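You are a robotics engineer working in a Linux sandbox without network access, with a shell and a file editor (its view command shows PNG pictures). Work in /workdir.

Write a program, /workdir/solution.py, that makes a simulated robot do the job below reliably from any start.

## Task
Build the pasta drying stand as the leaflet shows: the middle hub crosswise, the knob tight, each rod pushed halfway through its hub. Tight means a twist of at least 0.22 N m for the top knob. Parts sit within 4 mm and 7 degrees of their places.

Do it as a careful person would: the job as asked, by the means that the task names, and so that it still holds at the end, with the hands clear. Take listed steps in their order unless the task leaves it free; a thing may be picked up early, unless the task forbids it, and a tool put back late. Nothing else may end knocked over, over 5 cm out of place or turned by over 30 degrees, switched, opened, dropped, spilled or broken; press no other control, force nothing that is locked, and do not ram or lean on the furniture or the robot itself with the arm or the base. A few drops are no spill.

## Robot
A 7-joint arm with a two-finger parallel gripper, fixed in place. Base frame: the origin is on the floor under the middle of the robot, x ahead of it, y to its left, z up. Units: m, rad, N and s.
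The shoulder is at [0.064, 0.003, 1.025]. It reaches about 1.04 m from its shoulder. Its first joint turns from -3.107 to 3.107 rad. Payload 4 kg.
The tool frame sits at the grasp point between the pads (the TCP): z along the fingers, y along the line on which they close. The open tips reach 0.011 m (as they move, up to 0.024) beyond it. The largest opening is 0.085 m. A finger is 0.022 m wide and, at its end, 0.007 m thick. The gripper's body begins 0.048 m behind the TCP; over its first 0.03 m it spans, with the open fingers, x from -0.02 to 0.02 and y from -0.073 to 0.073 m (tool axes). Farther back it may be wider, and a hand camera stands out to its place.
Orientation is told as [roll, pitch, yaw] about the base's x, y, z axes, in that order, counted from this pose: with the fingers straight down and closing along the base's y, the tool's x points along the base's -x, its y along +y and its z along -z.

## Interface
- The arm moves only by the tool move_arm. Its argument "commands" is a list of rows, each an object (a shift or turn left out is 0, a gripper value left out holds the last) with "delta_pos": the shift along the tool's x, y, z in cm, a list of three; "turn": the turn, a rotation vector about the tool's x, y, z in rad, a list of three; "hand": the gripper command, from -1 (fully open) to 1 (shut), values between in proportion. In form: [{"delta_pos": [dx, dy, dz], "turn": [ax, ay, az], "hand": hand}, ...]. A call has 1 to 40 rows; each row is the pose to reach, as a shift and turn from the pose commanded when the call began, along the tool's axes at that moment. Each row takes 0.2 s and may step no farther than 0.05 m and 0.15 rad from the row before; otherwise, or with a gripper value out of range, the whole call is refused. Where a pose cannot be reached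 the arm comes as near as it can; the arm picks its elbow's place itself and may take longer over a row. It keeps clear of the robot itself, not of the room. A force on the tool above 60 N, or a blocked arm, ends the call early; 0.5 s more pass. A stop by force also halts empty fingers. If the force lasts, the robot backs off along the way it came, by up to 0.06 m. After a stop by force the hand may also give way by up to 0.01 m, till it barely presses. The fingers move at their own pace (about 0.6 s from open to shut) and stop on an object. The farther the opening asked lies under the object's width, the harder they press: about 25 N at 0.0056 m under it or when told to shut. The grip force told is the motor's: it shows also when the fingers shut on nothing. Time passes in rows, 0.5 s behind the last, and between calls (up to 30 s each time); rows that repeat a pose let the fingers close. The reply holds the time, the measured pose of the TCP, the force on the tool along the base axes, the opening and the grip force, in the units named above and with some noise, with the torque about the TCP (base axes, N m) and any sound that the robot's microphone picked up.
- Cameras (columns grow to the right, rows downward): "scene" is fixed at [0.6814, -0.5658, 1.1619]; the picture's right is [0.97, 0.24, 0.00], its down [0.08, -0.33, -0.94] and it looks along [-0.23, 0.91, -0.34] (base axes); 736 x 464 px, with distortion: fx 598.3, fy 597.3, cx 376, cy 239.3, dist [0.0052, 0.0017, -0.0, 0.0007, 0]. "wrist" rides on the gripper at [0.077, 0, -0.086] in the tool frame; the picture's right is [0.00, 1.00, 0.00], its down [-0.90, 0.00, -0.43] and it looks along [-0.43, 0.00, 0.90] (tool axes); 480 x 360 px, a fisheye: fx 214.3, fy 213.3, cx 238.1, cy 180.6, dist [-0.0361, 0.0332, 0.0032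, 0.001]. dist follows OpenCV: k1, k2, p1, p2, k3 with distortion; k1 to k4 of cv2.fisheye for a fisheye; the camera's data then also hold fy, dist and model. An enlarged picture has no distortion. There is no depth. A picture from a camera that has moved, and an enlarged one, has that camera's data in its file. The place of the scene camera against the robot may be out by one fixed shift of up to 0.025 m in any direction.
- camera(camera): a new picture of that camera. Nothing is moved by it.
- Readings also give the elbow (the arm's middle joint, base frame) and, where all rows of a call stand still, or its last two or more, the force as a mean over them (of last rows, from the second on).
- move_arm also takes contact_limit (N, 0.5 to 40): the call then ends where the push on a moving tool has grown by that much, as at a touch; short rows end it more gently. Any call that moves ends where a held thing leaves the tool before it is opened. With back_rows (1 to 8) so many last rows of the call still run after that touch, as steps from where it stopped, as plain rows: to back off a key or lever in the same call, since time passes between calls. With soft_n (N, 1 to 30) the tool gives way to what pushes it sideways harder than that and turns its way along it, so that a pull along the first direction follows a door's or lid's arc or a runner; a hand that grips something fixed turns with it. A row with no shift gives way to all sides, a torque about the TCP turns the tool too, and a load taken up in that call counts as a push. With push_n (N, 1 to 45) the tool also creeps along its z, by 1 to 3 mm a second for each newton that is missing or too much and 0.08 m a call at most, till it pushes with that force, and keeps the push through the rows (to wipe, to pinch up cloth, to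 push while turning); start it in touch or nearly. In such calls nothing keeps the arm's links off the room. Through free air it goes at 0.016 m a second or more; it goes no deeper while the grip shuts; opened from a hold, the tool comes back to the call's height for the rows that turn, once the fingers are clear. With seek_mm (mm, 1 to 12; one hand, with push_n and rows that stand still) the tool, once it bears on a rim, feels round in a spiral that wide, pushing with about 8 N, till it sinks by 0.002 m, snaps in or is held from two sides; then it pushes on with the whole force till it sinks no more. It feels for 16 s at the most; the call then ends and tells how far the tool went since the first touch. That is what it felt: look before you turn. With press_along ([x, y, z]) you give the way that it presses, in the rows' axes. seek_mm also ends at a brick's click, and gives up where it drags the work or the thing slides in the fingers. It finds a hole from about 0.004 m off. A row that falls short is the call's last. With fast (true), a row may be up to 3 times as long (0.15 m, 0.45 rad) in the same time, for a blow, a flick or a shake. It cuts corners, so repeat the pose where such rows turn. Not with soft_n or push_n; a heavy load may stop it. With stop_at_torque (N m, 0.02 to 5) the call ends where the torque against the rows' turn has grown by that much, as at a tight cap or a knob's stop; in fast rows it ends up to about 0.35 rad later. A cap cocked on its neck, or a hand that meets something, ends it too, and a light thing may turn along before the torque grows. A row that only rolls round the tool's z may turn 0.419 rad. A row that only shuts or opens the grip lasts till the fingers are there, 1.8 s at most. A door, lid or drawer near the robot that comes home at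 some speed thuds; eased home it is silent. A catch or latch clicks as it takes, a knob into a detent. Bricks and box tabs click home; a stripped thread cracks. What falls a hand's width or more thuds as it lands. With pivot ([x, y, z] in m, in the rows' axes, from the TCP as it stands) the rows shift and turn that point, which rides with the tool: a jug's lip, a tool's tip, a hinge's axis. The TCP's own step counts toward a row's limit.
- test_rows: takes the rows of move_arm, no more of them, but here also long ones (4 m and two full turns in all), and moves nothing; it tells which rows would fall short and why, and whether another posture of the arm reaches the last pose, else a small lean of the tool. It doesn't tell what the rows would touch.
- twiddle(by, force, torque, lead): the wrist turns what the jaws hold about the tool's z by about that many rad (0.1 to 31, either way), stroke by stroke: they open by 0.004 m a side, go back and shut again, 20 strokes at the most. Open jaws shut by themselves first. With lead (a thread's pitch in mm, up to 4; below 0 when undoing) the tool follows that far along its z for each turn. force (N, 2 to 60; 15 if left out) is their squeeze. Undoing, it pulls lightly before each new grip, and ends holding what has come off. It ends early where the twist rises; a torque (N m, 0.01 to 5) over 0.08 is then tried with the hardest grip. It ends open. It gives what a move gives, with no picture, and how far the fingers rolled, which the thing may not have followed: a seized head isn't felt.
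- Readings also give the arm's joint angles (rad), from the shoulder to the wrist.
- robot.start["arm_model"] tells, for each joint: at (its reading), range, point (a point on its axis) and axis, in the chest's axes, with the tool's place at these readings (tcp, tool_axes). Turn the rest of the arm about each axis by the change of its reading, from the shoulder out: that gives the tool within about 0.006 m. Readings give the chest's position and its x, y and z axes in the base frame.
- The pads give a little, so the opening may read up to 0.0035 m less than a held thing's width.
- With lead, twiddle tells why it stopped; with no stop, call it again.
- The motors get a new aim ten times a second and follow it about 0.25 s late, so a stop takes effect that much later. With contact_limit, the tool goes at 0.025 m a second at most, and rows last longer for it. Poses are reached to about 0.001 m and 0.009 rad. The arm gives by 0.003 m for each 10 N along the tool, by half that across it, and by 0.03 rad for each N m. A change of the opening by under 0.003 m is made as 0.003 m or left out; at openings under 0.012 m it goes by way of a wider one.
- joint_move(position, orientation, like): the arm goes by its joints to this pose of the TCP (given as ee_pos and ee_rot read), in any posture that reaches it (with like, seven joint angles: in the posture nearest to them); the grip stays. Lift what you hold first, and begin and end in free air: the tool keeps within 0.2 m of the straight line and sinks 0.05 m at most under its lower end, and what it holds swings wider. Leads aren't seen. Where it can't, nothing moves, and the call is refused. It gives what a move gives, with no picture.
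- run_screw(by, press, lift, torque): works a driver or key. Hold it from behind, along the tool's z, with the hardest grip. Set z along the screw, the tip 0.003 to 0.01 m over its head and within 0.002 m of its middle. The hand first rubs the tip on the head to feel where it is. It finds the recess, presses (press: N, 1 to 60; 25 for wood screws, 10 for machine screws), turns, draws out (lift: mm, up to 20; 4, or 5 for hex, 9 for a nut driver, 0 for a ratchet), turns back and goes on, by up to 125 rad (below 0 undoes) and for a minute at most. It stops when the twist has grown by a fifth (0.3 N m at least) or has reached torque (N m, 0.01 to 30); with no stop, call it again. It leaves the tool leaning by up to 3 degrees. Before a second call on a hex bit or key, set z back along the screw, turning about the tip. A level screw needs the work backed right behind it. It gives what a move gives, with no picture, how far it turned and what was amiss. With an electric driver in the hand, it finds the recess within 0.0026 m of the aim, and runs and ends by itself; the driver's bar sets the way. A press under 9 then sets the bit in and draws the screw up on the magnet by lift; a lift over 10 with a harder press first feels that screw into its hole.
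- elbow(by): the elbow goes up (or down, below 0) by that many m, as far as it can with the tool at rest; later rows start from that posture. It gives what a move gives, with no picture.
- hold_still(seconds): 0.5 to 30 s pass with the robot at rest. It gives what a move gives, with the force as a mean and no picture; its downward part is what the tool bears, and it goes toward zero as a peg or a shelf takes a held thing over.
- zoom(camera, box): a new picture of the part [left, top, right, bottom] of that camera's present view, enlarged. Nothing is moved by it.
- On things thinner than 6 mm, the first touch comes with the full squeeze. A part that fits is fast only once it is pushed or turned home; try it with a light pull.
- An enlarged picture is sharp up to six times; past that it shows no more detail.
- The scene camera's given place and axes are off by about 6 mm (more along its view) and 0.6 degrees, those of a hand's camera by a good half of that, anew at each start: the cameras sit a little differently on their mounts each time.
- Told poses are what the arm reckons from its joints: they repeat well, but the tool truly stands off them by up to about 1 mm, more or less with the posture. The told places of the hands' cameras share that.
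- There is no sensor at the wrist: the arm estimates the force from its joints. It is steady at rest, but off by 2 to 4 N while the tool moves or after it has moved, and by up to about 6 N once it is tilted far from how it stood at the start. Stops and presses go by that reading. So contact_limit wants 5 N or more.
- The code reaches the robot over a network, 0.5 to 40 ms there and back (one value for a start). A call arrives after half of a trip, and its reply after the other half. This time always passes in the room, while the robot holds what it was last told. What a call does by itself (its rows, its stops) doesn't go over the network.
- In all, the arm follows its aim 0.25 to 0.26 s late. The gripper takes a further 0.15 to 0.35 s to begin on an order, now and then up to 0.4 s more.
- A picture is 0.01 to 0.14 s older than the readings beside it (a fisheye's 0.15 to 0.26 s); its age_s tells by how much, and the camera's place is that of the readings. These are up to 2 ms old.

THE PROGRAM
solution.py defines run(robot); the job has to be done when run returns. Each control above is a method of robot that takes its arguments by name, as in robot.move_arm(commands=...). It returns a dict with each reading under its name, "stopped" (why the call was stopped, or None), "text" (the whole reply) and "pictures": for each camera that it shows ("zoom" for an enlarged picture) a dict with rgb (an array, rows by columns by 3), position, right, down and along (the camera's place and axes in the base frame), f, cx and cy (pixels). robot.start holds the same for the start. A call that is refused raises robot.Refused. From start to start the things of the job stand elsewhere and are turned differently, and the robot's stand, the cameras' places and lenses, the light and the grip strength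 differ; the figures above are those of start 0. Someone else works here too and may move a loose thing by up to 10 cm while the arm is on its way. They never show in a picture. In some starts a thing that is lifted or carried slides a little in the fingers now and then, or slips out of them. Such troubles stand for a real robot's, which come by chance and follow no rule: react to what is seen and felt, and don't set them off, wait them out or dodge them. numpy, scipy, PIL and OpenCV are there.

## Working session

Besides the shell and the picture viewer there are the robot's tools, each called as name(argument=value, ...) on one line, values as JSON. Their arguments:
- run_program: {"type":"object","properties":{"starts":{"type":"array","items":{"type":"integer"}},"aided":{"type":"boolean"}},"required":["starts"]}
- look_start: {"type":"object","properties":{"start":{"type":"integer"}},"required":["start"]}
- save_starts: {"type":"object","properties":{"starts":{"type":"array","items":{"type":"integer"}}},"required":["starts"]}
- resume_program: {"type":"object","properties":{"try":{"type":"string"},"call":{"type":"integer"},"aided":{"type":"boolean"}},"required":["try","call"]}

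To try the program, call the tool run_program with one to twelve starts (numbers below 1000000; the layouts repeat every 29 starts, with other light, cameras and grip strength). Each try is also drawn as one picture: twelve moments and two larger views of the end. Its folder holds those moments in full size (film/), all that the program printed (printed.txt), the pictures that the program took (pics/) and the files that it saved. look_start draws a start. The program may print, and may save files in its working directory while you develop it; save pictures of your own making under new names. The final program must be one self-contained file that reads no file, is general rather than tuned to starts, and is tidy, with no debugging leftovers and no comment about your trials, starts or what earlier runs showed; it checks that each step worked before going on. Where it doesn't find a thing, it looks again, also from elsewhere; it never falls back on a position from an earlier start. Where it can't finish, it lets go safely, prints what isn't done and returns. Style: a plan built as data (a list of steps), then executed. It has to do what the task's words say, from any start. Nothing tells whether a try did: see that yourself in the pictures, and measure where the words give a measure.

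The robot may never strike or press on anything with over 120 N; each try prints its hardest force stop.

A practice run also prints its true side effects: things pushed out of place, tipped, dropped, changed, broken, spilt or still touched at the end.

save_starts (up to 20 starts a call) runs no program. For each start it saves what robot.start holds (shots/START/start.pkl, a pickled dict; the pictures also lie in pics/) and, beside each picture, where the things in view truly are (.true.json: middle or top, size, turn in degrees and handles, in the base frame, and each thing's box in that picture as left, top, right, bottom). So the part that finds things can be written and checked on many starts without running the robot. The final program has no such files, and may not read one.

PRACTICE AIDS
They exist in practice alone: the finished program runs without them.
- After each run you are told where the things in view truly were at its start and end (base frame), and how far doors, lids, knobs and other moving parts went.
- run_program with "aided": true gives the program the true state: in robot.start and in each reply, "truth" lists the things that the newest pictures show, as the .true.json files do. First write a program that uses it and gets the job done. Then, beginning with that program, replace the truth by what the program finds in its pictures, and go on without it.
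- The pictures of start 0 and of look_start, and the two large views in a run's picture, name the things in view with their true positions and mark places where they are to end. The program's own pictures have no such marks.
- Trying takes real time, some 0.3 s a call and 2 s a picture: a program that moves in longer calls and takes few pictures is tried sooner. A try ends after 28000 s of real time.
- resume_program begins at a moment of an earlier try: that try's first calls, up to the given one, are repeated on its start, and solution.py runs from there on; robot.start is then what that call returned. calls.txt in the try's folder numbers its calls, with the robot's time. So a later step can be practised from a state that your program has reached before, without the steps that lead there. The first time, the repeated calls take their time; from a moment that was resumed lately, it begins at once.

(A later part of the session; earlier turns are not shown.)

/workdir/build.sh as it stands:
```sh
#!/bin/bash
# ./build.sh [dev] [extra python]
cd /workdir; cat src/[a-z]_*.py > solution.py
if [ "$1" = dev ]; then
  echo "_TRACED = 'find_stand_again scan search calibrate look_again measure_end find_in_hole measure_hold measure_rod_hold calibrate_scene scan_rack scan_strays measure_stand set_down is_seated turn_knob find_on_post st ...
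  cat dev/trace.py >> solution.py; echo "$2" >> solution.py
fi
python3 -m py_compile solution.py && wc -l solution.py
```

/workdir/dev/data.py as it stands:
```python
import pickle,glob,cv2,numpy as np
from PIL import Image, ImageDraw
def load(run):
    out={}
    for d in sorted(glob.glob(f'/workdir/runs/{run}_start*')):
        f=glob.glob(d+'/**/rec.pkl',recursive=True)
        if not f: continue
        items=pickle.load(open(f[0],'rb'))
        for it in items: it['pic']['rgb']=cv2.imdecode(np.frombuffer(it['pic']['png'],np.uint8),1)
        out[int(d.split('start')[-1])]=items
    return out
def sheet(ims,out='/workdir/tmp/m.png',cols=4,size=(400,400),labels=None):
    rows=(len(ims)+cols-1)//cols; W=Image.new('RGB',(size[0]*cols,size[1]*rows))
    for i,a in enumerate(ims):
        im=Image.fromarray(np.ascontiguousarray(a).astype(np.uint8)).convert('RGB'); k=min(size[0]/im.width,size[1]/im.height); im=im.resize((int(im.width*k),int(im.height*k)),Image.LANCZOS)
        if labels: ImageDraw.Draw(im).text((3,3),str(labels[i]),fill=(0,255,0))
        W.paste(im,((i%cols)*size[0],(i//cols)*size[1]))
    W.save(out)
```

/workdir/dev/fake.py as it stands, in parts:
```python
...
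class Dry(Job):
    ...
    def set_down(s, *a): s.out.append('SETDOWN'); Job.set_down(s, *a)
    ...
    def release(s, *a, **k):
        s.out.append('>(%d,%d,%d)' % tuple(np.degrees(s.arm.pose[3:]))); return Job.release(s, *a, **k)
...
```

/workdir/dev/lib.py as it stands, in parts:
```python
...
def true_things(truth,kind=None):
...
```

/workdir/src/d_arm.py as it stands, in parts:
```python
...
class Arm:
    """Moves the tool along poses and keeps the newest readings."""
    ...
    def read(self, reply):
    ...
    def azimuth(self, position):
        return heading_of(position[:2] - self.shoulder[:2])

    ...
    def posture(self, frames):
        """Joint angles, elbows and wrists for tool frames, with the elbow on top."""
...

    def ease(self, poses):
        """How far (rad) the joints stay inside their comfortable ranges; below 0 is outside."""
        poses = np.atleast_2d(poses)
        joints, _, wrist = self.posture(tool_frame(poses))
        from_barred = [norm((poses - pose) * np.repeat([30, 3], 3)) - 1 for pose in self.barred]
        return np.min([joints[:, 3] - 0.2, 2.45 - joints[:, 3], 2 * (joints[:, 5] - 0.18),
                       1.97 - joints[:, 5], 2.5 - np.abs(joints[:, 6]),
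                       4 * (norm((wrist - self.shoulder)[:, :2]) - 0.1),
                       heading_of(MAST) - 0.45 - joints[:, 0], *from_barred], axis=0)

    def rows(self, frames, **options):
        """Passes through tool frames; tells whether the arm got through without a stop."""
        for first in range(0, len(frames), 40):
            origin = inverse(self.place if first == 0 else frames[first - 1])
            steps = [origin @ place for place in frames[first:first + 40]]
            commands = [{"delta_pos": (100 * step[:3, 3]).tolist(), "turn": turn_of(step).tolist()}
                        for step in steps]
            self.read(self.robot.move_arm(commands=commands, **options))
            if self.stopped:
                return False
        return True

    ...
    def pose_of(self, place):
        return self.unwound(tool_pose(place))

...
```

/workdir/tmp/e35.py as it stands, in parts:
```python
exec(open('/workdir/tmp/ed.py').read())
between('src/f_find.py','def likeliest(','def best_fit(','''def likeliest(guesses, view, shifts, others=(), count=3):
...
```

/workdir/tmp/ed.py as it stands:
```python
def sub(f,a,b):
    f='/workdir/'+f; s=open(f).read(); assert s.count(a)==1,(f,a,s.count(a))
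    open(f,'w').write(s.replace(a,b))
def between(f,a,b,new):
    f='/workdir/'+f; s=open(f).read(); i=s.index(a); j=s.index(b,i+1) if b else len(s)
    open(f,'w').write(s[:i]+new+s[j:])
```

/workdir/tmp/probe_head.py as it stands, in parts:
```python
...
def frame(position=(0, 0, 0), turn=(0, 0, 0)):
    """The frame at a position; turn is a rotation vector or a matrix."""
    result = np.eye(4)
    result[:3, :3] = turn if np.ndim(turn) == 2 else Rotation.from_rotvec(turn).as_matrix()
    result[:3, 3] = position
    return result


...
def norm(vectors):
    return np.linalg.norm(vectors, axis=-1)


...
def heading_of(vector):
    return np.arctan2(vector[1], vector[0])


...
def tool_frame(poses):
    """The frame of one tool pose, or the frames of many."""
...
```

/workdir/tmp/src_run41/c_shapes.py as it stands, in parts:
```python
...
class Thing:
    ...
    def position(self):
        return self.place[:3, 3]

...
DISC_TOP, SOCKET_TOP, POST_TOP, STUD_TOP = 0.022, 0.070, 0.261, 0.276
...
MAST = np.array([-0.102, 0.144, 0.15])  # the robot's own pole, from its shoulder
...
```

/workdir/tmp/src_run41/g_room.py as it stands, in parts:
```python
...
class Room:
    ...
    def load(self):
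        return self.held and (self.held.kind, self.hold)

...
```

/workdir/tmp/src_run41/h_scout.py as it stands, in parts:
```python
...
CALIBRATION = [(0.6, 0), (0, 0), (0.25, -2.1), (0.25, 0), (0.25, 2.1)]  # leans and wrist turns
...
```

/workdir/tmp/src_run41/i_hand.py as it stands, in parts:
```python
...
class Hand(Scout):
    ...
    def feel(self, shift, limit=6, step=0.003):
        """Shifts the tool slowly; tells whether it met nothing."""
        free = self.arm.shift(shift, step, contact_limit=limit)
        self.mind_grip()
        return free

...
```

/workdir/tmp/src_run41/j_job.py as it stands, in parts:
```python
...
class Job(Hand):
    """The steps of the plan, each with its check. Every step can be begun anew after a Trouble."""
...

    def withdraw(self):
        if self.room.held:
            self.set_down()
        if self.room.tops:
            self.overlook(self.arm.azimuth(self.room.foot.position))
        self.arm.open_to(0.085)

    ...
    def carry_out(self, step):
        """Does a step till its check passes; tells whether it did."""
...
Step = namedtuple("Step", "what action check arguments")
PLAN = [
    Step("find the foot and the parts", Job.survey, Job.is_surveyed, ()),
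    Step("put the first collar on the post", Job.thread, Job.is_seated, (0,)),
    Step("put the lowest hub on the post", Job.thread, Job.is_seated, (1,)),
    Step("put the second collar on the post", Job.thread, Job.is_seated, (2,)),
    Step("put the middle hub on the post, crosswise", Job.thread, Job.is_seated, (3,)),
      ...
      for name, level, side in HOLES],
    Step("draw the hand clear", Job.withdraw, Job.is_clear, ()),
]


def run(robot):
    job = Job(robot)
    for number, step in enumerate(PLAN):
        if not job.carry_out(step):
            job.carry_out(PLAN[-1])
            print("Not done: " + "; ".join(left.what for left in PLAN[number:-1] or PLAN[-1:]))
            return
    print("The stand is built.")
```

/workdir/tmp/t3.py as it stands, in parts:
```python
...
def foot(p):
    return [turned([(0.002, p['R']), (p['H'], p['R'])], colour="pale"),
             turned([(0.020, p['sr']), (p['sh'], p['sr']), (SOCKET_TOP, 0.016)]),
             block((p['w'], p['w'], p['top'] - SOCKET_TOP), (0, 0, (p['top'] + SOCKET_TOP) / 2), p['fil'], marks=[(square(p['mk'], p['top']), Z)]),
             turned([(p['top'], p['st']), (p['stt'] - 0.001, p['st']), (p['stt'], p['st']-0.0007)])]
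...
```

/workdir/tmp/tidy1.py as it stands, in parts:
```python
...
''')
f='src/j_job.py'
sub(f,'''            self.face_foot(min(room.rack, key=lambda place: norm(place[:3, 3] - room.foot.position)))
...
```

```bash
cd /workdir && python3 - <<'EOF'
exec(open('/workdir/tmp/ed.py').read())
between('src/d_arm.py','    def ease(self, poses):','    def rows(','''    def ease(self, poses):
        """How far (rad) the joints stay inside their comfortable ranges; below 0 is outside.

        The farther the forearm rolls, the more the wrist must stay bent, or it may flip over.
        """
        poses = np.atleast_2d(poses)
        joints, _, wrist = self.posture(tool_frame(poses))
        from_barred = [norm((poses - pose) * np.repeat([30, 3], 3)) - 1 for pose in self.barred]
        least_bend = 0.18 + 0.12 * joints[:, 4] ** 2
        return np.min([joints[:, 3] - 0.2, 2.45 - joints[:, 3], 2 * (joints[:, 5] - least_bend),
                       1.97 - joints[:, 5], 2.5 - np.abs(joints[:, 6]),
                       4 * (norm((wrist - self.shoulder)[:, :2]) - 0.1),
                       heading_of(MAST) - 0.45 - joints[:, 0], *from_barred], axis=0)

''')
sub('src/j_job.py','''    def withdraw(self):
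        if self.room.held:
            self.set_down()
        if self.room.tops:
''','''    def put_away(self):
        if self.room.held:
            self.set_down()

    def lower(self):
        """Takes a held part straight down till it touches something, and leaves it there."""
        if self.room.held:
            self.feel((self.room.foot.position[2] - self.arm.pose[2]) * Z)
            self.release()

    def is_empty(self):
        return not self.room.held

    def withdraw(self):
        if self.room.tops:
''')
between('src/j_job.py','''    Step("draw the hand clear", Job.withdraw''',None,'''    Step("draw the hand clear", Job.withdraw, Job.is_clear, ()),
]
GIVING_UP = [
    Step("put the part away", Job.put_away, Job.is_empty, ()),
    Step("lower the part where it is", Job.lower, Job.is_empty, ()),
    PLAN[-1],
]


def run(robot):
    job = Job(robot)
    for number, step in enumerate(PLAN):
        if not job.carry_out(step):
            for last_step in GIVING_UP:
                job.carry_out(last_step)
            print("Not done: " + "; ".join(left.what for left in PLAN[number:-1] or PLAN[-1:]))
            return
    print("The stand is built.")
''')
EOF
awk 'length>100' src/*.py; diff -r src tmp/src_run41 | head -80
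nohup python3 dev/lying.py 0.12 9 11 50 > tmp/ly_k12b.txt 2>&1 &
nohup python3 dev/fake.py $(seq 0 28) > tmp/fake_k12.txt 2>&1 &
sleep 560; cut -c1-150 tmp/ly_k12b.txt; cut -c1-100 tmp/fake_k12.txt
```

```text
diff -r src/d_arm.py tmp/src_run41/d_arm.py
55,58c55
<         """How far (rad) the joints stay inside their comfortable ranges; below 0 is outside.
< 
<         The farther the forearm rolls, the more the wrist must stay bent, or it may flip over.
<         """
---
>         """How far (rad) the joints stay inside their comfortable ranges; below 0 is outside."""
62,63c59
<         least_bend = 0.18 + 0.12 * joints[:, 4] ** 2
<         return np.min([joints[:, 3] - 0.2, 2.45 - joints[:, 3], 2 * (joints[:, 5] - least_bend),
---
>         return np.min([joints[:, 3] - 0.2, 2.45 - joints[:, 3], 2 * (joints[:, 5] - 0.18),
diff -r src/j_job.py tmp/src_run41/j_job.py
352c352
<     def put_away(self):
---
>     def withdraw(self):
355,365d354
< 
<     def lower(self):
<         """Takes a held part straight down till it touches something, and leaves it there."""
<         if self.room.held:
<             self.feel((self.room.foot.position[2] - self.arm.pose[2]) * Z)
<             self.release()
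< 
<     def is_empty(self):
<         return not self.room.held
< 
<     def withdraw(self):
408,412d396
< GIVING_UP = [
<     Step("put the part away", Job.put_away, Job.is_empty, ()),
<     Step("lower the part where it is", Job.lower, Job.is_empty, ()),
<     PLAN[-1],
< ]
419,420c403
<             for last_step in GIVING_UP:
<                 job.carry_out(last_step)
---
>             job.carry_out(PLAN[-1])
11 knob OK sets 2 q6 0.93 q5 1.03 short 0 106s k[-60,40,w38,d16] SETDOWN >(134,0,-49) k[134,40,w38,d8] SETDOWN >(134,0,-49) k[120,0,w38,d10]
12 collar OK sets 0 q6 0.73 q5 0.71 short 0 14s c[-88,-40,w26,d20]
13 hub OK sets 1 q6 0.54 q5 0.78 short 0 10s h[-49,-40,w66,d4] SETDOWN >(177,0,49) h[177,20,w66,d12]
14 collar OK sets 1 q6 1.03 q5 0.58 short 0 17s c[-1,-40,w26,d24] SETDOWN >(-18,0,49) c[-18,20,w26,d12]
15 knob OK sets 1 q6 0.44 q5 0.56 short 0 15s k[115,-28,w38,d16] SETDOWN >(-28,0,61) k[-30,0,w38,d10]
16 collar OK sets 2 q6 0.52 q5 1.26 short 0 34s c[-16,0,w36,d16] SETDOWN >(114,0,0) c[204,-40,w26,d20] SETDOWN >(-20,0,49) c[-20,20,w26,d12]
17 hub OK sets 1 q6 0.58 q5 0.49 short 0 31s h[64,-28,w66,d4] SETDOWN >(-21,0,61) h[-21,20,w66,d12]
18 collar OK sets 1 q6 0.72 q5 0.91 short 0 17s c[11,40,w26,d20] SETDOWN >(160,0,-49) c[160,20,w26,d12]
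19 knob OK sets 2 q6 0.89 q5 0.49 short 0 119s k[-30,-28,w38,d12] SETDOWN >(-35,0,61) k[-35,-28,w38,d8] SETDOWN >(-35,0,61) k[-30,0,w38,d10]
20 collar OK sets 1 q6 1.05 q5 0.82 short 0 14s c[202,-28,w26,d20] SETDOWN >(159,0,61) c[159,20,w26,d12]
21 hub OK sets 1 q6 0.37 q5 0.83 short 0 66s h[-2,0,w28,d8] SETDOWN >(46,0,0) h[136,-49,w66,d8]
22 collar OK sets 0 q6 0.50 q5 1.11 short 0 15s c[-58,-40,w26,d20]
23 knob OK sets 3 q6 0.81 q5 0.58 short 0 45s k[87,0,w38,d8] SETDOWN >(-11,0,0) k[-11,0,w38,d8] SETDOWN >(-29,0,0) k[-29,49,w38,d16] SETDOWN >(-56,0,-
24 collar OK sets 1 q6 0.47 q5 0.70 short 0 15s c[-63,-28,w26,d20] SETDOWN >(-34,0,61) c[-34,20,w26,d12]
0 True 1722 27s q3 0.67 lim 0.08 short 0 el 12 0.4:2/63 -0.4:10/53 -0.4:3/74 0.4:0/26 0.5:3/26 -0.4:
1 True 1709 22s q3 0.66 lim 0.09 short 0 el 11 -0.4:2/63 0.4:2/63 0.4:1/63 -0.4:11/53 -0.4:4/62 0.5:
2 True 1721 28s q3 0.51 lim 0.10 short 0 el 10 0.5:3/63 -0.4:5/104 -0.4:7/66 0.5:2/26 0.5:5/23 -0.0:
3 True 1676 23s q3 0.61 lim 0.14 short 0 el 9 0.4:2/60 -0.4:5/70 0.5:5/109 -0.4:3/76 -0.4:2/104 0.4:
4 True 1678 20s q3 0.70 lim 0.19 short 0 el 10 -0.4:3/63 0.4:4/63 0.4:4/63 0.6:8/81 -0.5:10/89 0.2:0
5 True 1689 24s q3 0.85 lim 0.19 short 0 el 13 -0.5:4/63 0.4:3/63 0.4:2/63 0.6:7/26 0.4:2/69 0.4:2/3
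6 True 1701 26s q3 0.64 lim 0.09 short 0 el 5 0.4:1/60 -0.6:7/92 -0.5:9/106 0.4:0/26 0.4:0/77 0.5:5/
7 True 1694 20s q3 0.70 lim 0.14 short 0 el 20 -0.4:3/63 0.4:5/63 0.4:4/63 0.5:6/92 0.7:9/60 -0.4:7/
8 True 1769 52s q3 0.70 lim 0.13 short 0 el 7 -0.5:4/75 -0.5:5/78 0.5:0/60 0.4:2/45 0.4:0/69 -0.1:0/
9 True 1715 24s q3 0.66 lim 0.11 short 0 el 9 -0.4:2/63 0.4:2/63 0.4:2/63 -0.4:1/38 -0.6:11/83 0.4:1
10 True 1714 23s q3 0.91 lim 0.19 short 0 el 19 -0.4:3/63 0.4:4/60 -0.4:9/76 0.4:6/36 0.4:6/35 -0.5:
11 True 1696 23s q3 0.75 lim 0.13 short 0 el 11 -0.4:2/63 0.4:2/60 0.5:4/45 -0.5:3/26 -0.4:3/23 -0.0
12 True 1743 23s q3 0.74 lim 0.19 short 0 el 15 -0.4:4/63 0.4:5/63 0.4:4/63 -0.4:2/132 0.5:6/26 -0.2
13 True 1656 19s q3 0.58 lim 0.13 short 0 el 9 -0.4:3/55 0.4:3/60 0.4:7/74 -0.2:0/85 0.5:6/28 0.3:1/
14 True 1676 21s q3 0.75 lim 0.17 short 0 el 14 -0.5:4/63 0.4:3/63 0.4:3/63 -0.5:5/63 0.4:3/38 -0.4:
15 True 1714 25s q3 0.55 lim 0.14 short 0 el 15 -0.4:3/63 0.4:4/63 0.4:3/63 -0.5:4/45 -0.4:9/71 -0.4
16 True 1705 26s q3 0.65 lim 0.14 short 0 el 17 -0.5:4/63 0.4:4/63 0.4:3/63 -0.4:2/45 -0.4:9/85 0.6:
17 True 1660 25s q3 0.79 lim 0.19 short 0 el 15 0.5:4/60 -0.5:6/26 -0.5:6/61 0.4:7/30 0.4:6/103 0.4:
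18 True 1748 28s q3 0.76 lim 0.24 short 0 el 21 -0.4:4/63 0.4:5/63 0.4:4/63 -0.4:3/26 0.5:8/61 0.6:1
19 True 1713 31s q3 0.84 lim 0.13 short 0 el 11 0.4:2/60 -0.4:4/103 0.4:5/95 0.5:8/117 0.4:3/62 -0.5
20 True 1701 25s q3 0.73 lim 0.24 short 0 el 10 -0.5:4/63 0.4:3/63 0.4:2/63 0.6:10/61 -0.4:8/77 0.4:
```

```bash
cd /workdir && cat > tmp/e2.py <<'EOF'
import json
exec(open('/workdir/dev/lib.py').read())
for n in range(29):
    class R: start=pickle.load(open(f'/workdir/shots/{n}/start.pkl','rb'))
    arm=Arm(R); T=json.load(open(f'/workdir/shots/{n}/pics/000_scene.true.json'))['things']; foot=true_things(T,'foot')[0]
    P=np.array([arm.pose_of(tool_frame(np.r_[foot.position + STUD_TOP * Z, arm.azimuth(foot.position), 0, lean]) @ frame(-0.06 * Z, turn * Z)) for lean,turn in CALIBRATION])
    J=arm.posture(tool_frame(P))[0]
    print(n, '%.2f'%norm((foot.position-arm.shoulder)[:2]), arm.ease(P), J[:,4], J[:,5])
EOF
python3 tmp/e2.py; sleep 200; cut -c1-150 tmp/ly_k12b.txt | tail -n +15; cut -c1-70 tmp/fake_k12.txt | tail -n +22
```

```text
0 0.49 [0.48 0.43 0.4  0.81 0.4 ] [-0. -0. -0.  0.  0.] [0.61 1.54 1.16 1.16 1.16]
1 0.51 [0.52 0.41 0.4  0.8  0.4 ] [ 0.  0.  0. -0. -0.] [0.6  1.56 1.17 1.17 1.17]
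2 0.52 [0.56 0.38 0.4  0.79 0.4 ] [ 0. -0. -0.  0.  0.] [0.61 1.59 1.18 1.18 1.18]
3 0.53 [0.57 0.37 0.4  0.78 0.4 ] [-0.  0. -0. -0.  0.] [0.61 1.6  1.19 1.19 1.19]
4 0.65 [ 0.88 -0.2   0.4   0.6   0.4 ] [-0. -0. -0.  0.  0.] [0.68 2.09 1.37 1.37 1.37]
5 0.52 [0.56 0.38 0.4  0.78 0.4 ] [-0. -0. -0. -0. -0.] [0.61 1.59 1.19 1.19 1.19]
6 0.48 [0.47 0.44 0.4  0.81 0.4 ] [ 0. -0. -0. -0. -0.] [0.61 1.53 1.16 1.16 1.16]
7 0.59 [0.74 0.21 0.4  0.71 0.4 ] [-0. -0. -0. -0.  0.] [0.63 1.76 1.26 1.26 1.26]
8 0.45 [0.4  0.48 0.4  0.82 0.4 ] [-0. -0.  0. -0. -0.] [0.62 1.49 1.14 1.14 1.14]
9 0.51 [0.54 0.39 0.4  0.79 0.4 ] [-0. -0. -0. -0. -0.] [0.6  1.58 1.18 1.18 1.18]
10 0.58 [0.64 0.24 0.4  0.64 0.4 ] [-0. -0.  0.  0.  0.] [0.63 1.73 1.25 1.25 1.25]
11 0.52 [0.56 0.38 0.4  0.75 0.4 ] [-0. -0.  0. -0.  0.] [0.61 1.59 1.18 1.18 1.18]
12 0.60 [0.77 0.17 0.4  0.69 0.4 ] [ 0. -0.  0.  0. -0.] [0.64 1.8  1.28 1.28 1.28]
13 0.66 [ 0.74 -0.2   0.4   0.56  0.4 ] [ 0. -0.  0. -0.  0.] [0.7  2.09 1.41 1.41 1.41]
14 0.54 [0.6  0.35 0.4  0.77 0.4 ] [-0. -0.  0. -0. -0.] [0.61 1.62 1.2  1.2  1.2 ]
15 0.54 [0.62 0.34 0.4  0.76 0.4 ] [ 0. -0.  0. -0. -0.] [0.61 1.63 1.21 1.21 1.21]
16 0.55 [0.64 0.31 0.4  0.75 0.4 ] [-0.  0. -0. -0. -0.] [0.61 1.66 1.22 1.22 1.22]
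17 0.60 [0.78 0.16 0.4  0.68 0.4 ] [-0.  0.  0.  0.  0.] [0.64 1.81 1.29 1.29 1.29]
18 0.60 [0.77 0.18 0.4  0.69 0.4 ] [-0. -0.  0. -0. -0.] [0.64 1.79 1.28 1.28 1.28]
19 0.54 [0.6  0.35 0.4  0.77 0.4 ] [-0. -0. -0. -0.  0.] [0.61 1.62 1.2  1.2  1.2 ]
20 0.53 [0.59 0.36 0.4  0.77 0.4 ] [ 0. -0. -0. -0. -0.] [0.61 1.61 1.2  1.2  1.2 ]
21 0.57 [0.7  0.26 0.4  0.72 0.4 ] [-0.  0.  0.  0.  0.] [0.62 1.71 1.25 1.25 1.25]
22 0.51 [0.54 0.39 0.4  0.79 0.4 ] [-0. -0.  0.  0.  0.] [0.61 1.58 1.18 1.18 1.18]
23 0.61 [0.8  0.14 0.4  0.68 0.4 ] [ 0. -0. -0.  0.  0.] [0.65 1.83 1.29 1.29 1.29]
24 0.57 [0.7  0.26 0.4  0.72 0.4 ] [-0. -0.  0. -0. -0.] [0.62 1.71 1.25 1.25 1.25]
25 0.50 [0.51 0.41 0.4  0.72 0.4 ] [ 0.  0. -0.  0.  0.] [0.6  1.56 1.17 1.17 1.17]
26 0.53 [0.58 0.37 0.4  0.78 0.4 ] [-0. -0. -0.  0.  0.] [0.61 1.6  1.19 1.19 1.19]
27 0.41 [0.32 0.52 0.4  0.71 0.4 ] [-0.  0. -0. -0.  0.] [0.64 1.45 1.13 1.13 1.13]
28 0.50 [0.5  0.42 0.4  0.8  0.4 ] [-0. -0.  0. -0. -0.] [0.6  1.55 1.17 1.17 1.17]
21 True 1729 25s q3 0.90 lim 0.18 short 0 el 24 -0.4:4/63 0.4:5/63 0.4
22 True 1686 25s q3 0.70 lim 0.10 short 0 el 10 -0.4:3/63 0.4:2/63 0.4
23 True 1658 27s q3 0.88 lim 0.14 short 0 el 10 -0.4:3/63 0.4:5/63 0.4
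24 True 1662 22s q3 0.59 lim 0.14 short 0 el 12 -0.4:2/63 0.4:5/63 0.4
25 True 1734 26s q3 0.85 lim 0.07 short 0 el 14 -0.4:2/63 0.5:3/60 -0.
26 True 1664 24s q3 0.61 lim 0.14 short 0 el 8 -0.5:4/63 0.4:3/63 0.4:
27 True 1794 40s q3 0.91 lim 0.06 short 0 el 18 -0.4:1/50 0.6:4/79 0.4
28 True 1690 25s q3 0.56 lim 0.09 short 0 el 7 -0.4:2/63 0.5:3/60 -0.5
```

```bash
cd /workdir && cut -c1-220 tmp/ly_k12b.txt | tail -n +15; ./build.sh dev "TRIES=4"
```

```text
2158 solution.py
```

run_program(starts=[327,356,385,375,361,381,373,378,365,358,369,366], aided=true)

```text
start 327: the program ran to its end; ended at 1551 s after 936 calls; force stops 0; side effects: none; picture: runs/046_start327/film.png
truly, at the start (base frame, m): marble foot middle [0.43, 0.257, 0.89], turned -28.0 degrees; collar middle [0.285, 0.534, 0.77], turned -32.0 degrees; hub middle [0.091, 0.408, 0.766], turned 54.0 degrees; collar middle [0.317, 0.339, 0.77], turned 139.0 degrees; hub middle [0.18, 0.484, 0.766], turned -46.0 degrees; collar middle [0.361, 0.593, 0.753], turned 28.0 degrees; hub middle [0.204, 0.566, 0.766], turned -88.0 degrees; drying rod middle [0.518, 0.168, 0.771], turned -45.0 degrees; drying rod middle [0.544, 0.141, 0.771], turned -45.0 degrees; drying rod middle [0.571, 0.115, 0.771], turned -45.0 degrees; drying rod middle [0.597, 0.089, 0.771], turned -45.0 degrees; drying rod middle [0.623, 0.063, 0.771], turned -45.0 degrees; drying rod middle [0.649, 0.037, 0.771], turned -45.0 degrees; top knob middle [0.277, 0.199, 0.769], turned -78.0 degrees; pasta stand leaflet middle [0.575, 0.476, 0.873], turned -45.0 degrees; pasta board middle [0.392, 0.293, 0.756], turned -45.0 degrees
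truly, at the end (base frame, m): marble foot middle [0.43, 0.257, 0.89], turned -29.0 degrees; collar middle [0.429, 0.257, 0.84], turned -29.0 degrees; hub middle [0.43, 0.258, 1.0], turned -29.0 degrees; collar middle [0.43, 0.258, 0.904], turned 151.0 degrees; hub middle [0.43, 0.257, 0.872], turned -29.0 degrees; collar middle [0.43, 0.258, 0.968], turned 152.0 degrees; hub middle [0.43, 0.257, 0.936], turned -118.0 degrees; drying rod middle [0.414, 0.268, 0.871], turned -29.0 degrees; drying rod middle [0.449, 0.248, 0.871], turned -28.0 degrees; drying rod middle [0.439, 0.274, 0.935], turned -118.0 degrees; drying rod middle [0.421, 0.238, 0.935], turned -118.0 degrees; drying rod middle [0.448, 0.25, 0.999], turned -29.0 degrees; drying rod middle [0.412, 0.268, 0.999], turned -29.0 degrees; top knob middle [0.43, 0.257, 1.031], turned -110.0 degrees; pasta board middle [0.392, 0.293, 0.756], turned -45.0 degrees
put the third collar on the post: no collar can be taken
The stand is built.

start 356: the program ran to its end; ended at 1360 s after 777 calls; force stops 0; side effects: none; picture: runs/046_start356/film.png
truly, at the start (base frame, m): marble foot middle [0.43, 0.257, 0.89], turned -29.0 degrees; collar middle [0.285, 0.534, 0.77], turned -32.0 degrees; hub middle [0.091, 0.408, 0.766], turned 54.0 degrees; collar middle [0.317, 0.339, 0.77], turned 139.0 degrees; hub middle [0.18, 0.484, 0.766], turned -46.0 degrees; collar middle [0.361, 0.593, 0.753], turned 28.0 degrees; hub middle [0.204, 0.566, 0.766], turned -88.0 degrees; drying rod middle [0.518, 0.168, 0.771], turned -45.0 degrees; drying rod middle [0.544, 0.141, 0.771], turned -45.0 degrees; drying rod middle [0.571, 0.115, 0.771], turned -45.0 degrees; drying rod middle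 [0.597, 0.089, 0.771], turned -45.0 degrees; drying rod middle [0.623, 0.063, 0.771], turned -45.0 degrees; drying rod middle [0.649, 0.037, 0.771], turned -45.0 degrees; top knob middle [0.277, 0.199, 0.769], turned -78.0 degrees
truly, at the end (base frame, m): marble foot middle [0.43, 0.257, 0.89], turned -29.0 degrees; collar middle [0.43, 0.257, 0.904], turned -29.0 degrees; hub middle [0.43, 0.258, 1.0], turned -29.0 degrees; collar middle [0.431, 0.258, 0.84], turned 151.0 degrees; hub middle [0.43, 0.257, 0.872], turned -29.0 degrees; collar middle [0.43, 0.258, 0.968], turned 151.0 degrees; hub middle [0.43, 0.258, 0.936], turned -118.0 degrees; drying rod middle [0.412, 0.266, 0.871], turned -29.0 degrees; drying rod middle [0.448, 0.247, 0.871], turned -29.0 degrees; drying rod middle [0.44, 0.275, 0.935], turned -118.0 degrees; drying rod middle [0.421, 0.24, 0.935], turned -118.0 degrees; drying rod middle [0.448, 0.248, 0.999], turned -29.0 degrees; drying rod middle [0.413, 0.267, 0.999], turned -28.0 degrees; top knob middle [0.43, 0.257, 1.031], turned -113.0 degrees; pasta board middle [0.392, 0.293, 0.756], turned -45.0 degrees
put the third collar on the post: no collar can be taken
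The stand is built.

start 385: the program ran to its end; ended at 1394 s after 790 calls; force stops 0; side effects: none; picture: runs/046_start385/film.png
truly, at the start (base frame, m): marble foot middle [0.43, 0.257, 0.89], turned -29.0 degrees; collar middle [0.285, 0.534, 0.77], turned -32.0 degrees; hub middle [0.091, 0.408, 0.766], turned 54.0 degrees; collar middle [0.317, 0.339, 0.77], turned 139.0 degrees; hub middle [0.18, 0.484, 0.766], turned -46.0 degrees; collar middle [0.361, 0.593, 0.753], turned 28.0 degrees; hub middle [0.204, 0.566, 0.766], turned -88.0 degrees; drying rod middle [0.518, 0.168, 0.771], turned -45.0 degrees; drying rod middle [0.544, 0.141, 0.771], turned -45.0 degrees; drying rod middle [0.571, 0.115, 0.771], turned -45.0 degrees; drying rod middle [0.597, 0.089, 0.771], turned -45.0 degrees; drying rod middle [0.623, 0.063, 0.771], turned -45.0 degrees; drying rod middle [0.649, 0.037, 0.771], turned -45.0 degrees; top knob middle [0.277, 0.199, 0.769], turned -78.0 degrees; pasta board middle [0.392, 0.293, 0.756], turned -45.0 degrees; pasta stand leaflet middle [0.575, 0.476, 0.873], turned -45.0 degrees
truly, at the end (base frame, m): marble foot middle [0.43, 0.257, 0.89], turned -29.0 degrees; collar middle [0.43, 0.257, 0.904], turned -29.0 degrees; hub middle [0.43, 0.258, 1.0], turned -29.0 degrees; collar middle [0.43, 0.258, 0.84], turned 149.0 degrees; hub middle [0.43, 0.257, 0.872], turned -30.0 degrees; collar middle [0.43, 0.257, 0.968], turned 152.0 degrees; hub middle [0.43, 0.257, 0.936], turned -119.0 degrees; drying rod middle [0.414, 0.267, 0.871], turned -30.0 degrees; drying rod middle [0.448, 0.247, 0.871], turned -30.0 degrees; drying rod middle [0.44, 0.274, 0.935], turned -119.0 degrees; drying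 rod middle [0.42, 0.239, 0.935], turned -119.0 degrees; drying rod middle [0.448, 0.248, 0.999], turned -30.0 degrees; drying rod middle [0.414, 0.268, 0.999], turned -29.0 degrees; top knob middle [0.43, 0.257, 1.031], turned -111.0 degrees; pasta board middle [0.392, 0.293, 0.756], turned -45.0 degrees
put the third collar on the post: no collar can be taken
The stand is built.

start 375: the program ran to its end; ended at 1363 s after 805 calls; force stops 0; side effects: none; picture: runs/046_start375/film.png
truly, at the start (base frame, m): marble foot middle [0.29, 0.339, 0.89], turned -50.0 degrees; collar middle [0.078, 0.684, 0.77], turned 35.0 degrees; hub middle [0.064, 0.532, 0.766], turned -40.0 degrees; collar middle [0.093, 0.581, 0.77], turned -108.0 degrees; hub middle [0.285, 0.596, 0.766], turned 85.0 degrees; collar middle [-0.014, 0.584, 0.77], turned -173.0 degrees; hub middle [0.237, 0.691, 0.766], turned 167.0 degrees; drying rod middle [0.467, 0.281, 0.771], turned -45.0 degrees; drying rod middle [0.494, 0.255, 0.771], turned -45.0 degrees; drying rod middle [0.52, 0.229, 0.771], turned -45.0 degrees; drying rod middle [0.546, 0.203, 0.771], turned -45.0 degrees; drying rod middle [0.573, 0.177, 0.771], turned -45.0 degrees; drying rod middle [0.599, 0.151, 0.771], turned -45.0 degrees; top knob middle [0.146, 0.389, 0.769], turned 163.0 degrees
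truly, at the end (base frame, m): marble foot middle [0.29, 0.339, 0.89], turned -50.0 degrees; collar middle [0.29, 0.34, 0.904], turned 40.0 degrees; hub middle [0.289, 0.339, 0.936], turned -140.0 degrees; collar middle [0.29, 0.339, 0.84], turned -141.0 degrees; hub middle [0.29, 0.34, 0.872], turned 130.0 degrees; collar middle [0.289, 0.339, 0.968], turned 130.0 degrees; hub middle [0.29, 0.34, 1.0], turned 130.0 degrees; drying rod middle [0.277, 0.354, 0.871], turned -50.0 degrees; drying rod middle [0.303, 0.324, 0.871], turned -49.0 degrees; drying rod middle [0.304, 0.352, 0.935], turned 40.0 degrees; drying rod middle [0.274, 0.327, 0.935], turned 40.0 degrees; drying rod middle [0.276, 0.354, 0.999], turned -50.0 degrees; drying rod middle [0.301, 0.323, 0.999], turned -51.0 degrees; top knob middle [0.29, 0.339, 1.031], turned 110.0 degrees; pasta board middle [0.341, 0.407, 0.756], turned -45.0 degrees
put the middle hub on the post, crosswise: the part slipped out of the fingers
push the first rod of the top hub halfway through: the rod has slid too far in the fingers
The stand is built.

start 361: the program ran to its end; ended at 1152 s after 674 calls; force stops 0; side effects: none; picture: runs/046_start361/film.png
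truly, at the start (base frame, m): marble foot middle [0.417, 0.555, 0.89], turned -36.0 degrees; collar middle [0.231, 0.57, 0.77], turned 125.0 degrees; hub middle [0.108, 0.637, 0.766], turned -40.0 degrees; collar middle [0.268, 0.523, 0.77], turned -43.0 degrees; hub middle [0.207, 0.712, 0.766], turned 113.0 degrees; collar middle [0.242, 0.64, 0.77], turned -47.0 degrees; hub middle [0.239, 0.796, 0.766], turned 163.0 degrees; drying rod middle [0.509, 0.383, 0.771], turned -45.0 degrees; drying rod middle [0.535, 0.357, 0.771], turned -45.0 degrees; drying rod middle [0.561, 0.331, 0.771], turned -45.0 degrees; drying rod middle [0.587, 0.304, 0.771], turned -45.0 degrees; drying rod middle [0.613, 0.278, 0.771], turned -45.0 degrees; drying rod middle [0.639, 0.252, 0.771], turned -45.0 degrees; top knob middle [0.256, 0.464, 0.769], turned 112.0 degrees
truly, at the end (base frame, m): marble foot middle [0.417, 0.555, 0.89], turned -36.0 degrees; collar middle [0.416, 0.555, 0.84], turned 55.0 degrees; hub middle [0.417, 0.554, 0.936], turned -126.0 degrees; collar middle [0.416, 0.555, 0.904], turned -36.0 degrees; hub middle [0.416, 0.555, 0.872], turned 144.0 degrees; collar middle [0.417, 0.555, 0.968], turned -35.0 degrees; hub middle [0.417, 0.555, 1.0], turned 144.0 degrees; drying rod middle [0.4, 0.566, 0.871], turned -36.0 degrees; drying rod middle [0.431, 0.543, 0.871], turned -36.0 degrees; drying rod middle [0.429, 0.57, 0.935], turned 54.0 degrees; drying rod middle [0.405, 0.539, 0.935], turned 54.0 degrees; drying rod middle [0.4, 0.567, 0.999], turned -35.0 degrees; drying rod middle [0.434, 0.544, 0.999], turned -36.0 degrees; top knob middle [0.417, 0.555, 1.031], turned 76.0 degrees
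The stand is built.

start 381: the program ran to its end; ended at 1177 s after 692 calls; force stops 0; side effects: none; picture: runs/046_start381/film.png
truly, at the start (base frame, m): marble foot middle [0.484, 0.487, 0.89], turned 38.0 degrees; collar middle [0.393, 0.365, 0.77], turned 7.0 degrees; hub middle [0.161, 0.534, 0.766], turned 102.0 degrees; collar middle [0.543, 0.362, 0.77], turned -48.0 degrees; hub middle [0.251, 0.626, 0.766], turned -46.0 degrees; collar middle [0.171, 0.639, 0.77], turned -42.0 degrees; hub middle [0.354, 0.667, 0.766], turned 119.0 degrees; drying rod middle [0.589, 0.309, 0.771], turned -45.0 degrees; drying rod middle [0.615, 0.283, 0.771], turned -45.0 degrees; drying rod middle [0.641, 0.257, 0.771], turned -45.0 degrees; drying rod middle [0.668, 0.231, 0.771], turned -45.0 degrees; drying rod middle [0.694, 0.204, 0.771], turned -45.0 degrees; drying rod middle [0.72, 0.178, 0.771], turned -45.0 degrees; top knob middle [0.304, 0.453, 0.769], turned -51.0 degrees
truly, at the end (base frame, m): marble foot middle [0.484, 0.487, 0.89], turned 38.0 degrees; collar middle [0.484, 0.487, 0.904], turned -51.0 degrees; hub middle [0.484, 0.487, 1.0], turned 127.0 degrees; collar middle [0.485, 0.487, 0.84], turned -51.0 degrees; hub middle [0.484, 0.488, 0.936], turned -143.0 degrees; collar middle [0.484, 0.488, 0.968], turned -53.0 degrees; hub middle [0.484, 0.487, 0.872], turned 128.0 degrees; drying rod middle [0.471, 0.503, 0.871], turned -51.0 degrees; drying rod middle [0.497, 0.471, 0.871], turned -52.0 degrees; drying rod middle [0.5, 0.5, 0.935], turned 37.0 degrees; drying rod middle [0.468, 0.476, 0.935], turned 37.0 degrees; drying rod middle [0.472, 0.503, 0.999], turned -53.0 degrees; drying rod middle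 [0.495, 0.471, 0.999], turned -54.0 degrees; top knob middle [0.484, 0.487, 1.031], turned -109.0 degrees
The stand is built.

start 373: the program ran to its end; ended at 1224 s after 731 calls; force stops 0; side effects: none; picture: runs/046_start373/film.png
truly, at the start (base frame, m): marble foot middle [0.323, 0.427, 0.89], turned -122.0 degrees; collar middle [0.194, 0.628, 0.77], turned 92.0 degrees; hub middle [0.02, 0.471, 0.766], turned -16.0 degrees; collar middle [0.138, 0.589, 0.77], turned 130.0 degrees; hub middle [0.099, 0.554, 0.766], turned -46.0 degrees; collar middle [0.488, 0.361, 0.77], turned -173.0 degrees; hub middle [0.123, 0.682, 0.766], turned -102.0 degrees; drying rod middle [0.438, 0.239, 0.771], turned -45.0 degrees; drying rod middle [0.464, 0.213, 0.771], turned -45.0 degrees; drying rod middle [0.49, 0.187, 0.771], turned -45.0 degrees; drying rod middle [0.517, 0.161, 0.771], turned -45.0 degrees; drying rod middle [0.543, 0.135, 0.771], turned -45.0 degrees; drying rod middle [0.569, 0.109, 0.771], turned -45.0 degrees; top knob middle [0.269, 0.246, 0.769], turned 161.0 degrees
truly, at the end (base frame, m): marble foot middle [0.323, 0.427, 0.89], turned -122.0 degrees; collar middle [0.322, 0.427, 0.904], turned 57.0 degrees; hub middle [0.323, 0.427, 0.872], turned -35.0 degrees; collar middle [0.322, 0.427, 0.968], turned 147.0 degrees; hub middle [0.322, 0.426, 1.0], turned -33.0 degrees; collar middle [0.323, 0.427, 0.84], turned -122.0 degrees; hub middle [0.323, 0.426, 0.936], turned -123.0 degrees; drying rod middle [0.339, 0.415, 0.999], turned -33.0 degrees; drying rod middle [0.307, 0.439, 0.871], turned -35.0 degrees; drying rod middle [0.34, 0.416, 0.871], turned -35.0 degrees; drying rod middle [0.334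, 0.444, 0.935], turned 58.0 degrees; drying rod middle [0.313, 0.41, 0.935], turned 57.0 degrees; drying rod middle [0.306, 0.438, 0.999], turned -33.0 degrees; top knob middle [0.323, 0.427, 1.031], turned 126.0 degrees; pasta board middle [0.311, 0.364, 0.756], turned -45.0 degrees
put the middle hub on the post, crosswise: the fingers did not close on the part
The stand is built.

start 378: the program ran to its end; ended at 1266 s after 767 calls; force stops 0; side effects: none; picture: runs/046_start378/film.png
truly, at the start (base frame, m): marble foot middle [0.402, 0.373, 0.89], turned -126.0 degrees; collar middle [0.302, 0.695, 0.758], turned -142.0 degrees; hub middle [0.081, 0.527, 0.766], turned -40.0 degrees; collar middle [0.241, 0.578, 0.77], turned 75.0 degrees; hub middle [0.145, 0.59, 0.766], turned -46.0 degrees; collar middle [0.167, 0.42, 0.77], turned -54.0 degrees; hub middle [0.202, 0.694, 0.766], turned 132.0 degrees; drying rod middle [0.483, 0.274, 0.771], turned -45.0 degrees; drying rod middle [0.509, 0.247, 0.771], turned -45.0 degrees; drying rod middle [0.535, 0.221, 0.771], turned -45.0 degrees; drying rod middle [0.561, 0.195, 0.771], turned -45.0 degrees; drying rod middle [0.588, 0.169, 0.771], turned -45.0 degrees; drying rod middle [0.614, 0.143, 0.771], turned -45.0 degrees; top knob middle [0.211, 0.343, 0.769], turned 32.0 degrees; pasta board middle [0.357, 0.4, 0.756], turned -45.0 degrees
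truly, at the end (base frame, m): marble foot middle [0.402, 0.373, 0.89], turned -126.0 degrees; collar middle [0.403, 0.372, 0.968], turned 144.0 degrees; hub middle [0.403, 0.373, 0.936], turned -125.0 degrees; collar middle [0.402, 0.373, 0.904], turned 55.0 degrees; hub middle [0.403, 0.372, 0.872], turned -37.0 degrees; collar middle [0.403, 0.373, 0.84], turned -37.0 degrees; hub middle [0.403, 0.373, 1.0], turned 144.0 degrees; drying rod middle [0.387, 0.384, 0.871], turned -37.0 degrees; drying rod middle [0.418, 0.361, 0.871], turned -37.0 degrees; drying rod middle [0.414, 0.388, 0.935], turned 55.0 degrees; drying rod middle [0.391, 0.356, 0.935], turned 55.0 degrees; drying rod middle [0.386, 0.385, 0.999], turned -36.0 degrees; drying rod middle [0.418, 0.361, 0.999], turned -36.0 degrees; top knob middle [0.402, 0.373, 1.031], turned -8.0 degrees; pasta board middle [0.357, 0.4, 0.756], turned -45.0 degrees
put the middle hub on the post, crosswise: the part slipped out of the fingers
put the top hub on the post: the part slipped out of the fingers
The stand is built.

start 365: the program ran to its end; ended at 1257 s after 731 calls; force stops 0; side effects: none; picture: runs/046_start365/film.png
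truly, at the start (base frame, m): marble foot middle [0.559, 0.339, 0.89], turned 142.0 degrees; collar middle [0.352, 0.276, 0.77], turned -16.0 degrees; hub middle [0.228, 0.445, 0.766], turned -40.0 degrees; collar middle [0.459, 0.453, 0.77], turned 9.0 degrees; hub middle [0.291, 0.509, 0.766], turned -46.0 degrees; collar middle [0.441, 0.552, 0.77], turned -58.0 degrees; hub middle [0.317, 0.605, 0.766], turned -72.0 degrees; drying rod middle [0.631, 0.194, 0.771], turned -45.0 degrees; drying rod middle [0.657, 0.168, 0.771], turned -45.0 degrees; drying rod middle [0.684, 0.142, 0.771], turned -45.0 degrees; drying rod middle [0.71, 0.116, 0.771], turned -45.0 degrees; drying rod middle [0.736, 0.09, 0.771], turned -45.0 degrees; drying rod middle [0.763, 0.064, 0.771], turned -45.0 degrees; top knob middle [0.319, 0.379, 0.769], turned 118.0 degrees; pasta board middle [0.504, 0.319, 0.756], turned -45.0 degrees
truly, at the end (base frame, m): marble foot middle [0.559, 0.339, 0.89], turned 142.0 degrees; collar middle [0.558, 0.339, 0.904], turned -36.0 degrees; hub middle [0.559, 0.338, 0.936], turned 52.0 degrees; collar middle [0.559, 0.339, 0.84], turned -39.0 degrees; hub middle [0.559, 0.339, 0.872], turned 141.0 degrees; collar middle [0.558, 0.338, 0.968], turned -39.0 degrees; hub middle [0.559, 0.339, 1.0], turned 142.0 degrees; drying rod middle [0.574, 0.326, 0.871], turned -39.0 degrees; drying rod middle [0.543, 0.352, 0.871], turned -39.0 degrees; drying rod middle [0.547, 0.322, 0.935], turned -129.0 degrees; drying rod middle [0.572, 0.353, 0.935], turned -128.0 degrees; drying rod middle [0.576, 0.326, 0.999], turned -38.0 degrees; drying rod middle [0.543, 0.35, 0.999], turned -37.0 degrees; top knob middle [0.559, 0.339, 1.031], turned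 72.0 degrees; pasta board middle [0.504, 0.319, 0.756], turned -45.0 degrees
The stand is built.

start 358: the program ran to its end; ended at 1247 s after 725 calls; force stops 0; side effects: none; picture: runs/046_start358/film.png
truly, at the start (base frame, m): marble foot middle [0.327, 0.515, 0.89], turned 46.0 degrees; collar middle [0.289, 0.392, 0.77], turned 155.0 degrees; hub middle [0.081, 0.527, 0.766], turned -40.0 degrees; collar middle [0.26, 0.616, 0.77], turned -159.0 degrees; hub middle [0.145, 0.59, 0.766], turned -46.0 degrees; collar middle [0.537, 0.388, 0.77], turned -100.0 degrees; hub middle [0.16, 0.701, 0.766], turned 22.0 degrees; drying rod middle [0.483, 0.274, 0.771], turned -45.0 degrees; drying rod middle [0.509, 0.247, 0.771], turned -45.0 degrees; drying rod middle [0.535, 0.221, 0.771], turned -45.0 degrees; drying rod middle [0.561, 0.195, 0.771], turned -45.0 degrees; drying rod middle [0.588, 0.169, 0.771], turned -45.0 degrees; drying rod middle [0.614, 0.143, 0.771], turned -45.0 degrees; top knob middle [0.184, 0.39, 0.769], turned 160.0 degrees; pasta board middle [0.357, 0.4, 0.756], turned -45.0 degrees
truly, at the end (base frame, m): marble foot middle [0.327, 0.515, 0.89], turned 46.0 degrees; collar middle [0.326, 0.515, 0.84], turned 136.0 degrees; hub middle [0.327, 0.515, 0.936], turned -134.0 degrees; collar middle [0.327, 0.514, 0.968], turned -134.0 degrees; hub middle [0.326, 0.515, 0.872], turned -44.0 degrees; collar middle [0.327, 0.515, 0.904], turned -44.0 degrees; hub middle [0.327, 0.515, 1.0], turned 135.0 degrees; drying rod middle [0.312, 0.529, 0.871], turned -44.0 degrees; drying rod middle [0.341, 0.501, 0.871], turned -44.0 degrees; drying rod middle [0.341, 0.529, 0.935], turned 46.0 degrees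; drying rod middle [0.313, 0.5, 0.935], turned 46.0 degrees; drying rod middle [0.312, 0.529, 0.999], turned -44.0 degrees; drying rod middle [0.34, 0.5, 0.999], turned -45.0 degrees; top knob middle [0.327, 0.515, 1.031], turned 111.0 degrees; pasta board middle [0.357, 0.399, 0.756], turned -45.0 degrees
push the second rod of the lowest hub halfway through: the rod has slid too far in the fingers
The stand is built.

start 369: the program ran to its end; ended at 1215 s after 736 calls; force stops 0; side effects: none; picture: runs/046_start369/film.png
truly, at the start (base frame, m): marble foot middle [0.376, 0.48, 0.89], turned 127.0 degrees; collar middle [0.221, 0.8, 0.77], turned -67.0 degrees; hub middle [0.098, 0.574, 0.766], turned -40.0 degrees; collar middle [0.208, 0.574, 0.77], turned 50.0 degrees; hub middle [0.162, 0.638, 0.766], turned -46.0 degrees; collar middle [0.033, 0.633, 0.77], turned -165.0 degrees; hub middle [0.223, 0.675, 0.766], turned -86.0 degrees; drying rod middle [0.498, 0.318, 0.771], turned -45.0 degrees; drying rod middle [0.524, 0.292, 0.771], turned -45.0 degrees; drying rod middle [0.55, 0.266, 0.771], turned -45.0 degrees; drying rod middle [0.576, 0.239, 0.771], turned -45.0 degrees; drying rod middle [0.602, 0.213, 0.771], turned -45.0 degrees; drying rod middle [0.628, 0.187, 0.771], turned -45.0 degrees; top knob middle [0.191, 0.478, 0.769], turned -106.0 degrees
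truly, at the end (base frame, m): marble foot middle [0.376, 0.48, 0.89], turned 127.0 degrees; collar middle [0.377, 0.48, 0.968], turned -53.0 degrees; hub middle [0.376, 0.48, 0.936], turned -144.0 degrees; collar middle [0.376, 0.481, 0.84], turned 37.0 degrees; hub middle [0.377, 0.48, 1.0], turned -53.0 degrees; collar middle [0.376, 0.481, 0.904], turned 127.0 degrees; hub middle [0.377, 0.48, 0.872], turned -53.0 degrees; drying rod middle [0.364, 0.495, 0.871], turned -53.0 degrees; drying rod middle [0.388, 0.463, 0.871], turned -53.0 degrees; drying rod middle [0.393, 0.492, 0.935], turned 35.0 degrees; drying rod middle [0.361, 0.468, 0.935], turned 36.0 degrees; drying rod middle [0.365, 0.495, 0.999], turned -53.0 degrees; drying rod middle [0.389, 0.463, 0.999], turned -54.0 degrees; top knob middle [0.376, 0.48, 1.031], turned -165.0 degrees; pasta board middle [0.373, 0.445, 0.756], turned -45.0 degrees
The stand is built.

start 366: the program ran to its end; ended at 1416 s after 844 calls; force stops 0; side effects: none; picture: runs/046_start366/film.png
truly, at the start (base frame, m): marble foot middle [0.455, 0.448, 0.89], turned -154.0 degrees; collar middle [0.314, 0.563, 0.77], turned -81.0 degrees; hub middle [0.152, 0.598, 0.766], turned -40.0 degrees; collar middle [0.284, 0.711, 0.77], turned -102.0 degrees; hub middle [0.216, 0.661, 0.766], turned -46.0 degrees; collar middle [0.156, 0.711, 0.77], turned 100.0 degrees; hub middle [0.262, 0.815, 0.766], turned 121.0 degrees; drying rod middle [0.554, 0.344, 0.771], turned -45.0 degrees; drying rod middle [0.58, 0.318, 0.771], turned -45.0 degrees; drying rod middle [0.606, 0.292, 0.771], turned -45.0 degrees; drying rod middle [0.632, 0.266, 0.771], turned -45.0 degrees; drying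 rod middle [0.658, 0.24, 0.771], turned -45.0 degrees; drying rod middle [0.684, 0.214, 0.771], turned -45.0 degrees; top knob middle [0.285, 0.411, 0.769], turned 34.0 degrees; pasta board middle [0.428, 0.47, 0.756], turned -45.0 degrees
truly, at the end (base frame, m): marble foot middle [0.455, 0.448, 0.89], turned -154.0 degrees; collar middle [0.455, 0.449, 0.84], turned -65.0 degrees; hub middle [0.455, 0.449, 0.936], turned 23.0 degrees; collar middle [0.455, 0.449, 0.904], turned -156.0 degrees; hub middle [0.455, 0.449, 0.872], turned -64.0 degrees; collar middle [0.456, 0.448, 0.968], turned 115.0 degrees; hub middle [0.456, 0.449, 1.0], turned 115.0 degrees; drying rod middle [0.447, 0.467, 0.871], turned -64.0 degrees; drying rod middle [0.463, 0.431, 0.871], turned -64.0 degrees; drying rod middle [0.437, 0.44, 0.935], turned 23.0 degrees; drying rod middle [0.474, 0.456, 0.935], turned 23.0 degrees; drying rod middle [0.448, 0.467, 0.999], turned -66.0 degrees; drying rod middle [0.463, 0.431, 0.999], turned -65.0 degrees; top knob middle [0.455, 0.448, 1.031], turned -10.0 degrees
The stand is built.
```

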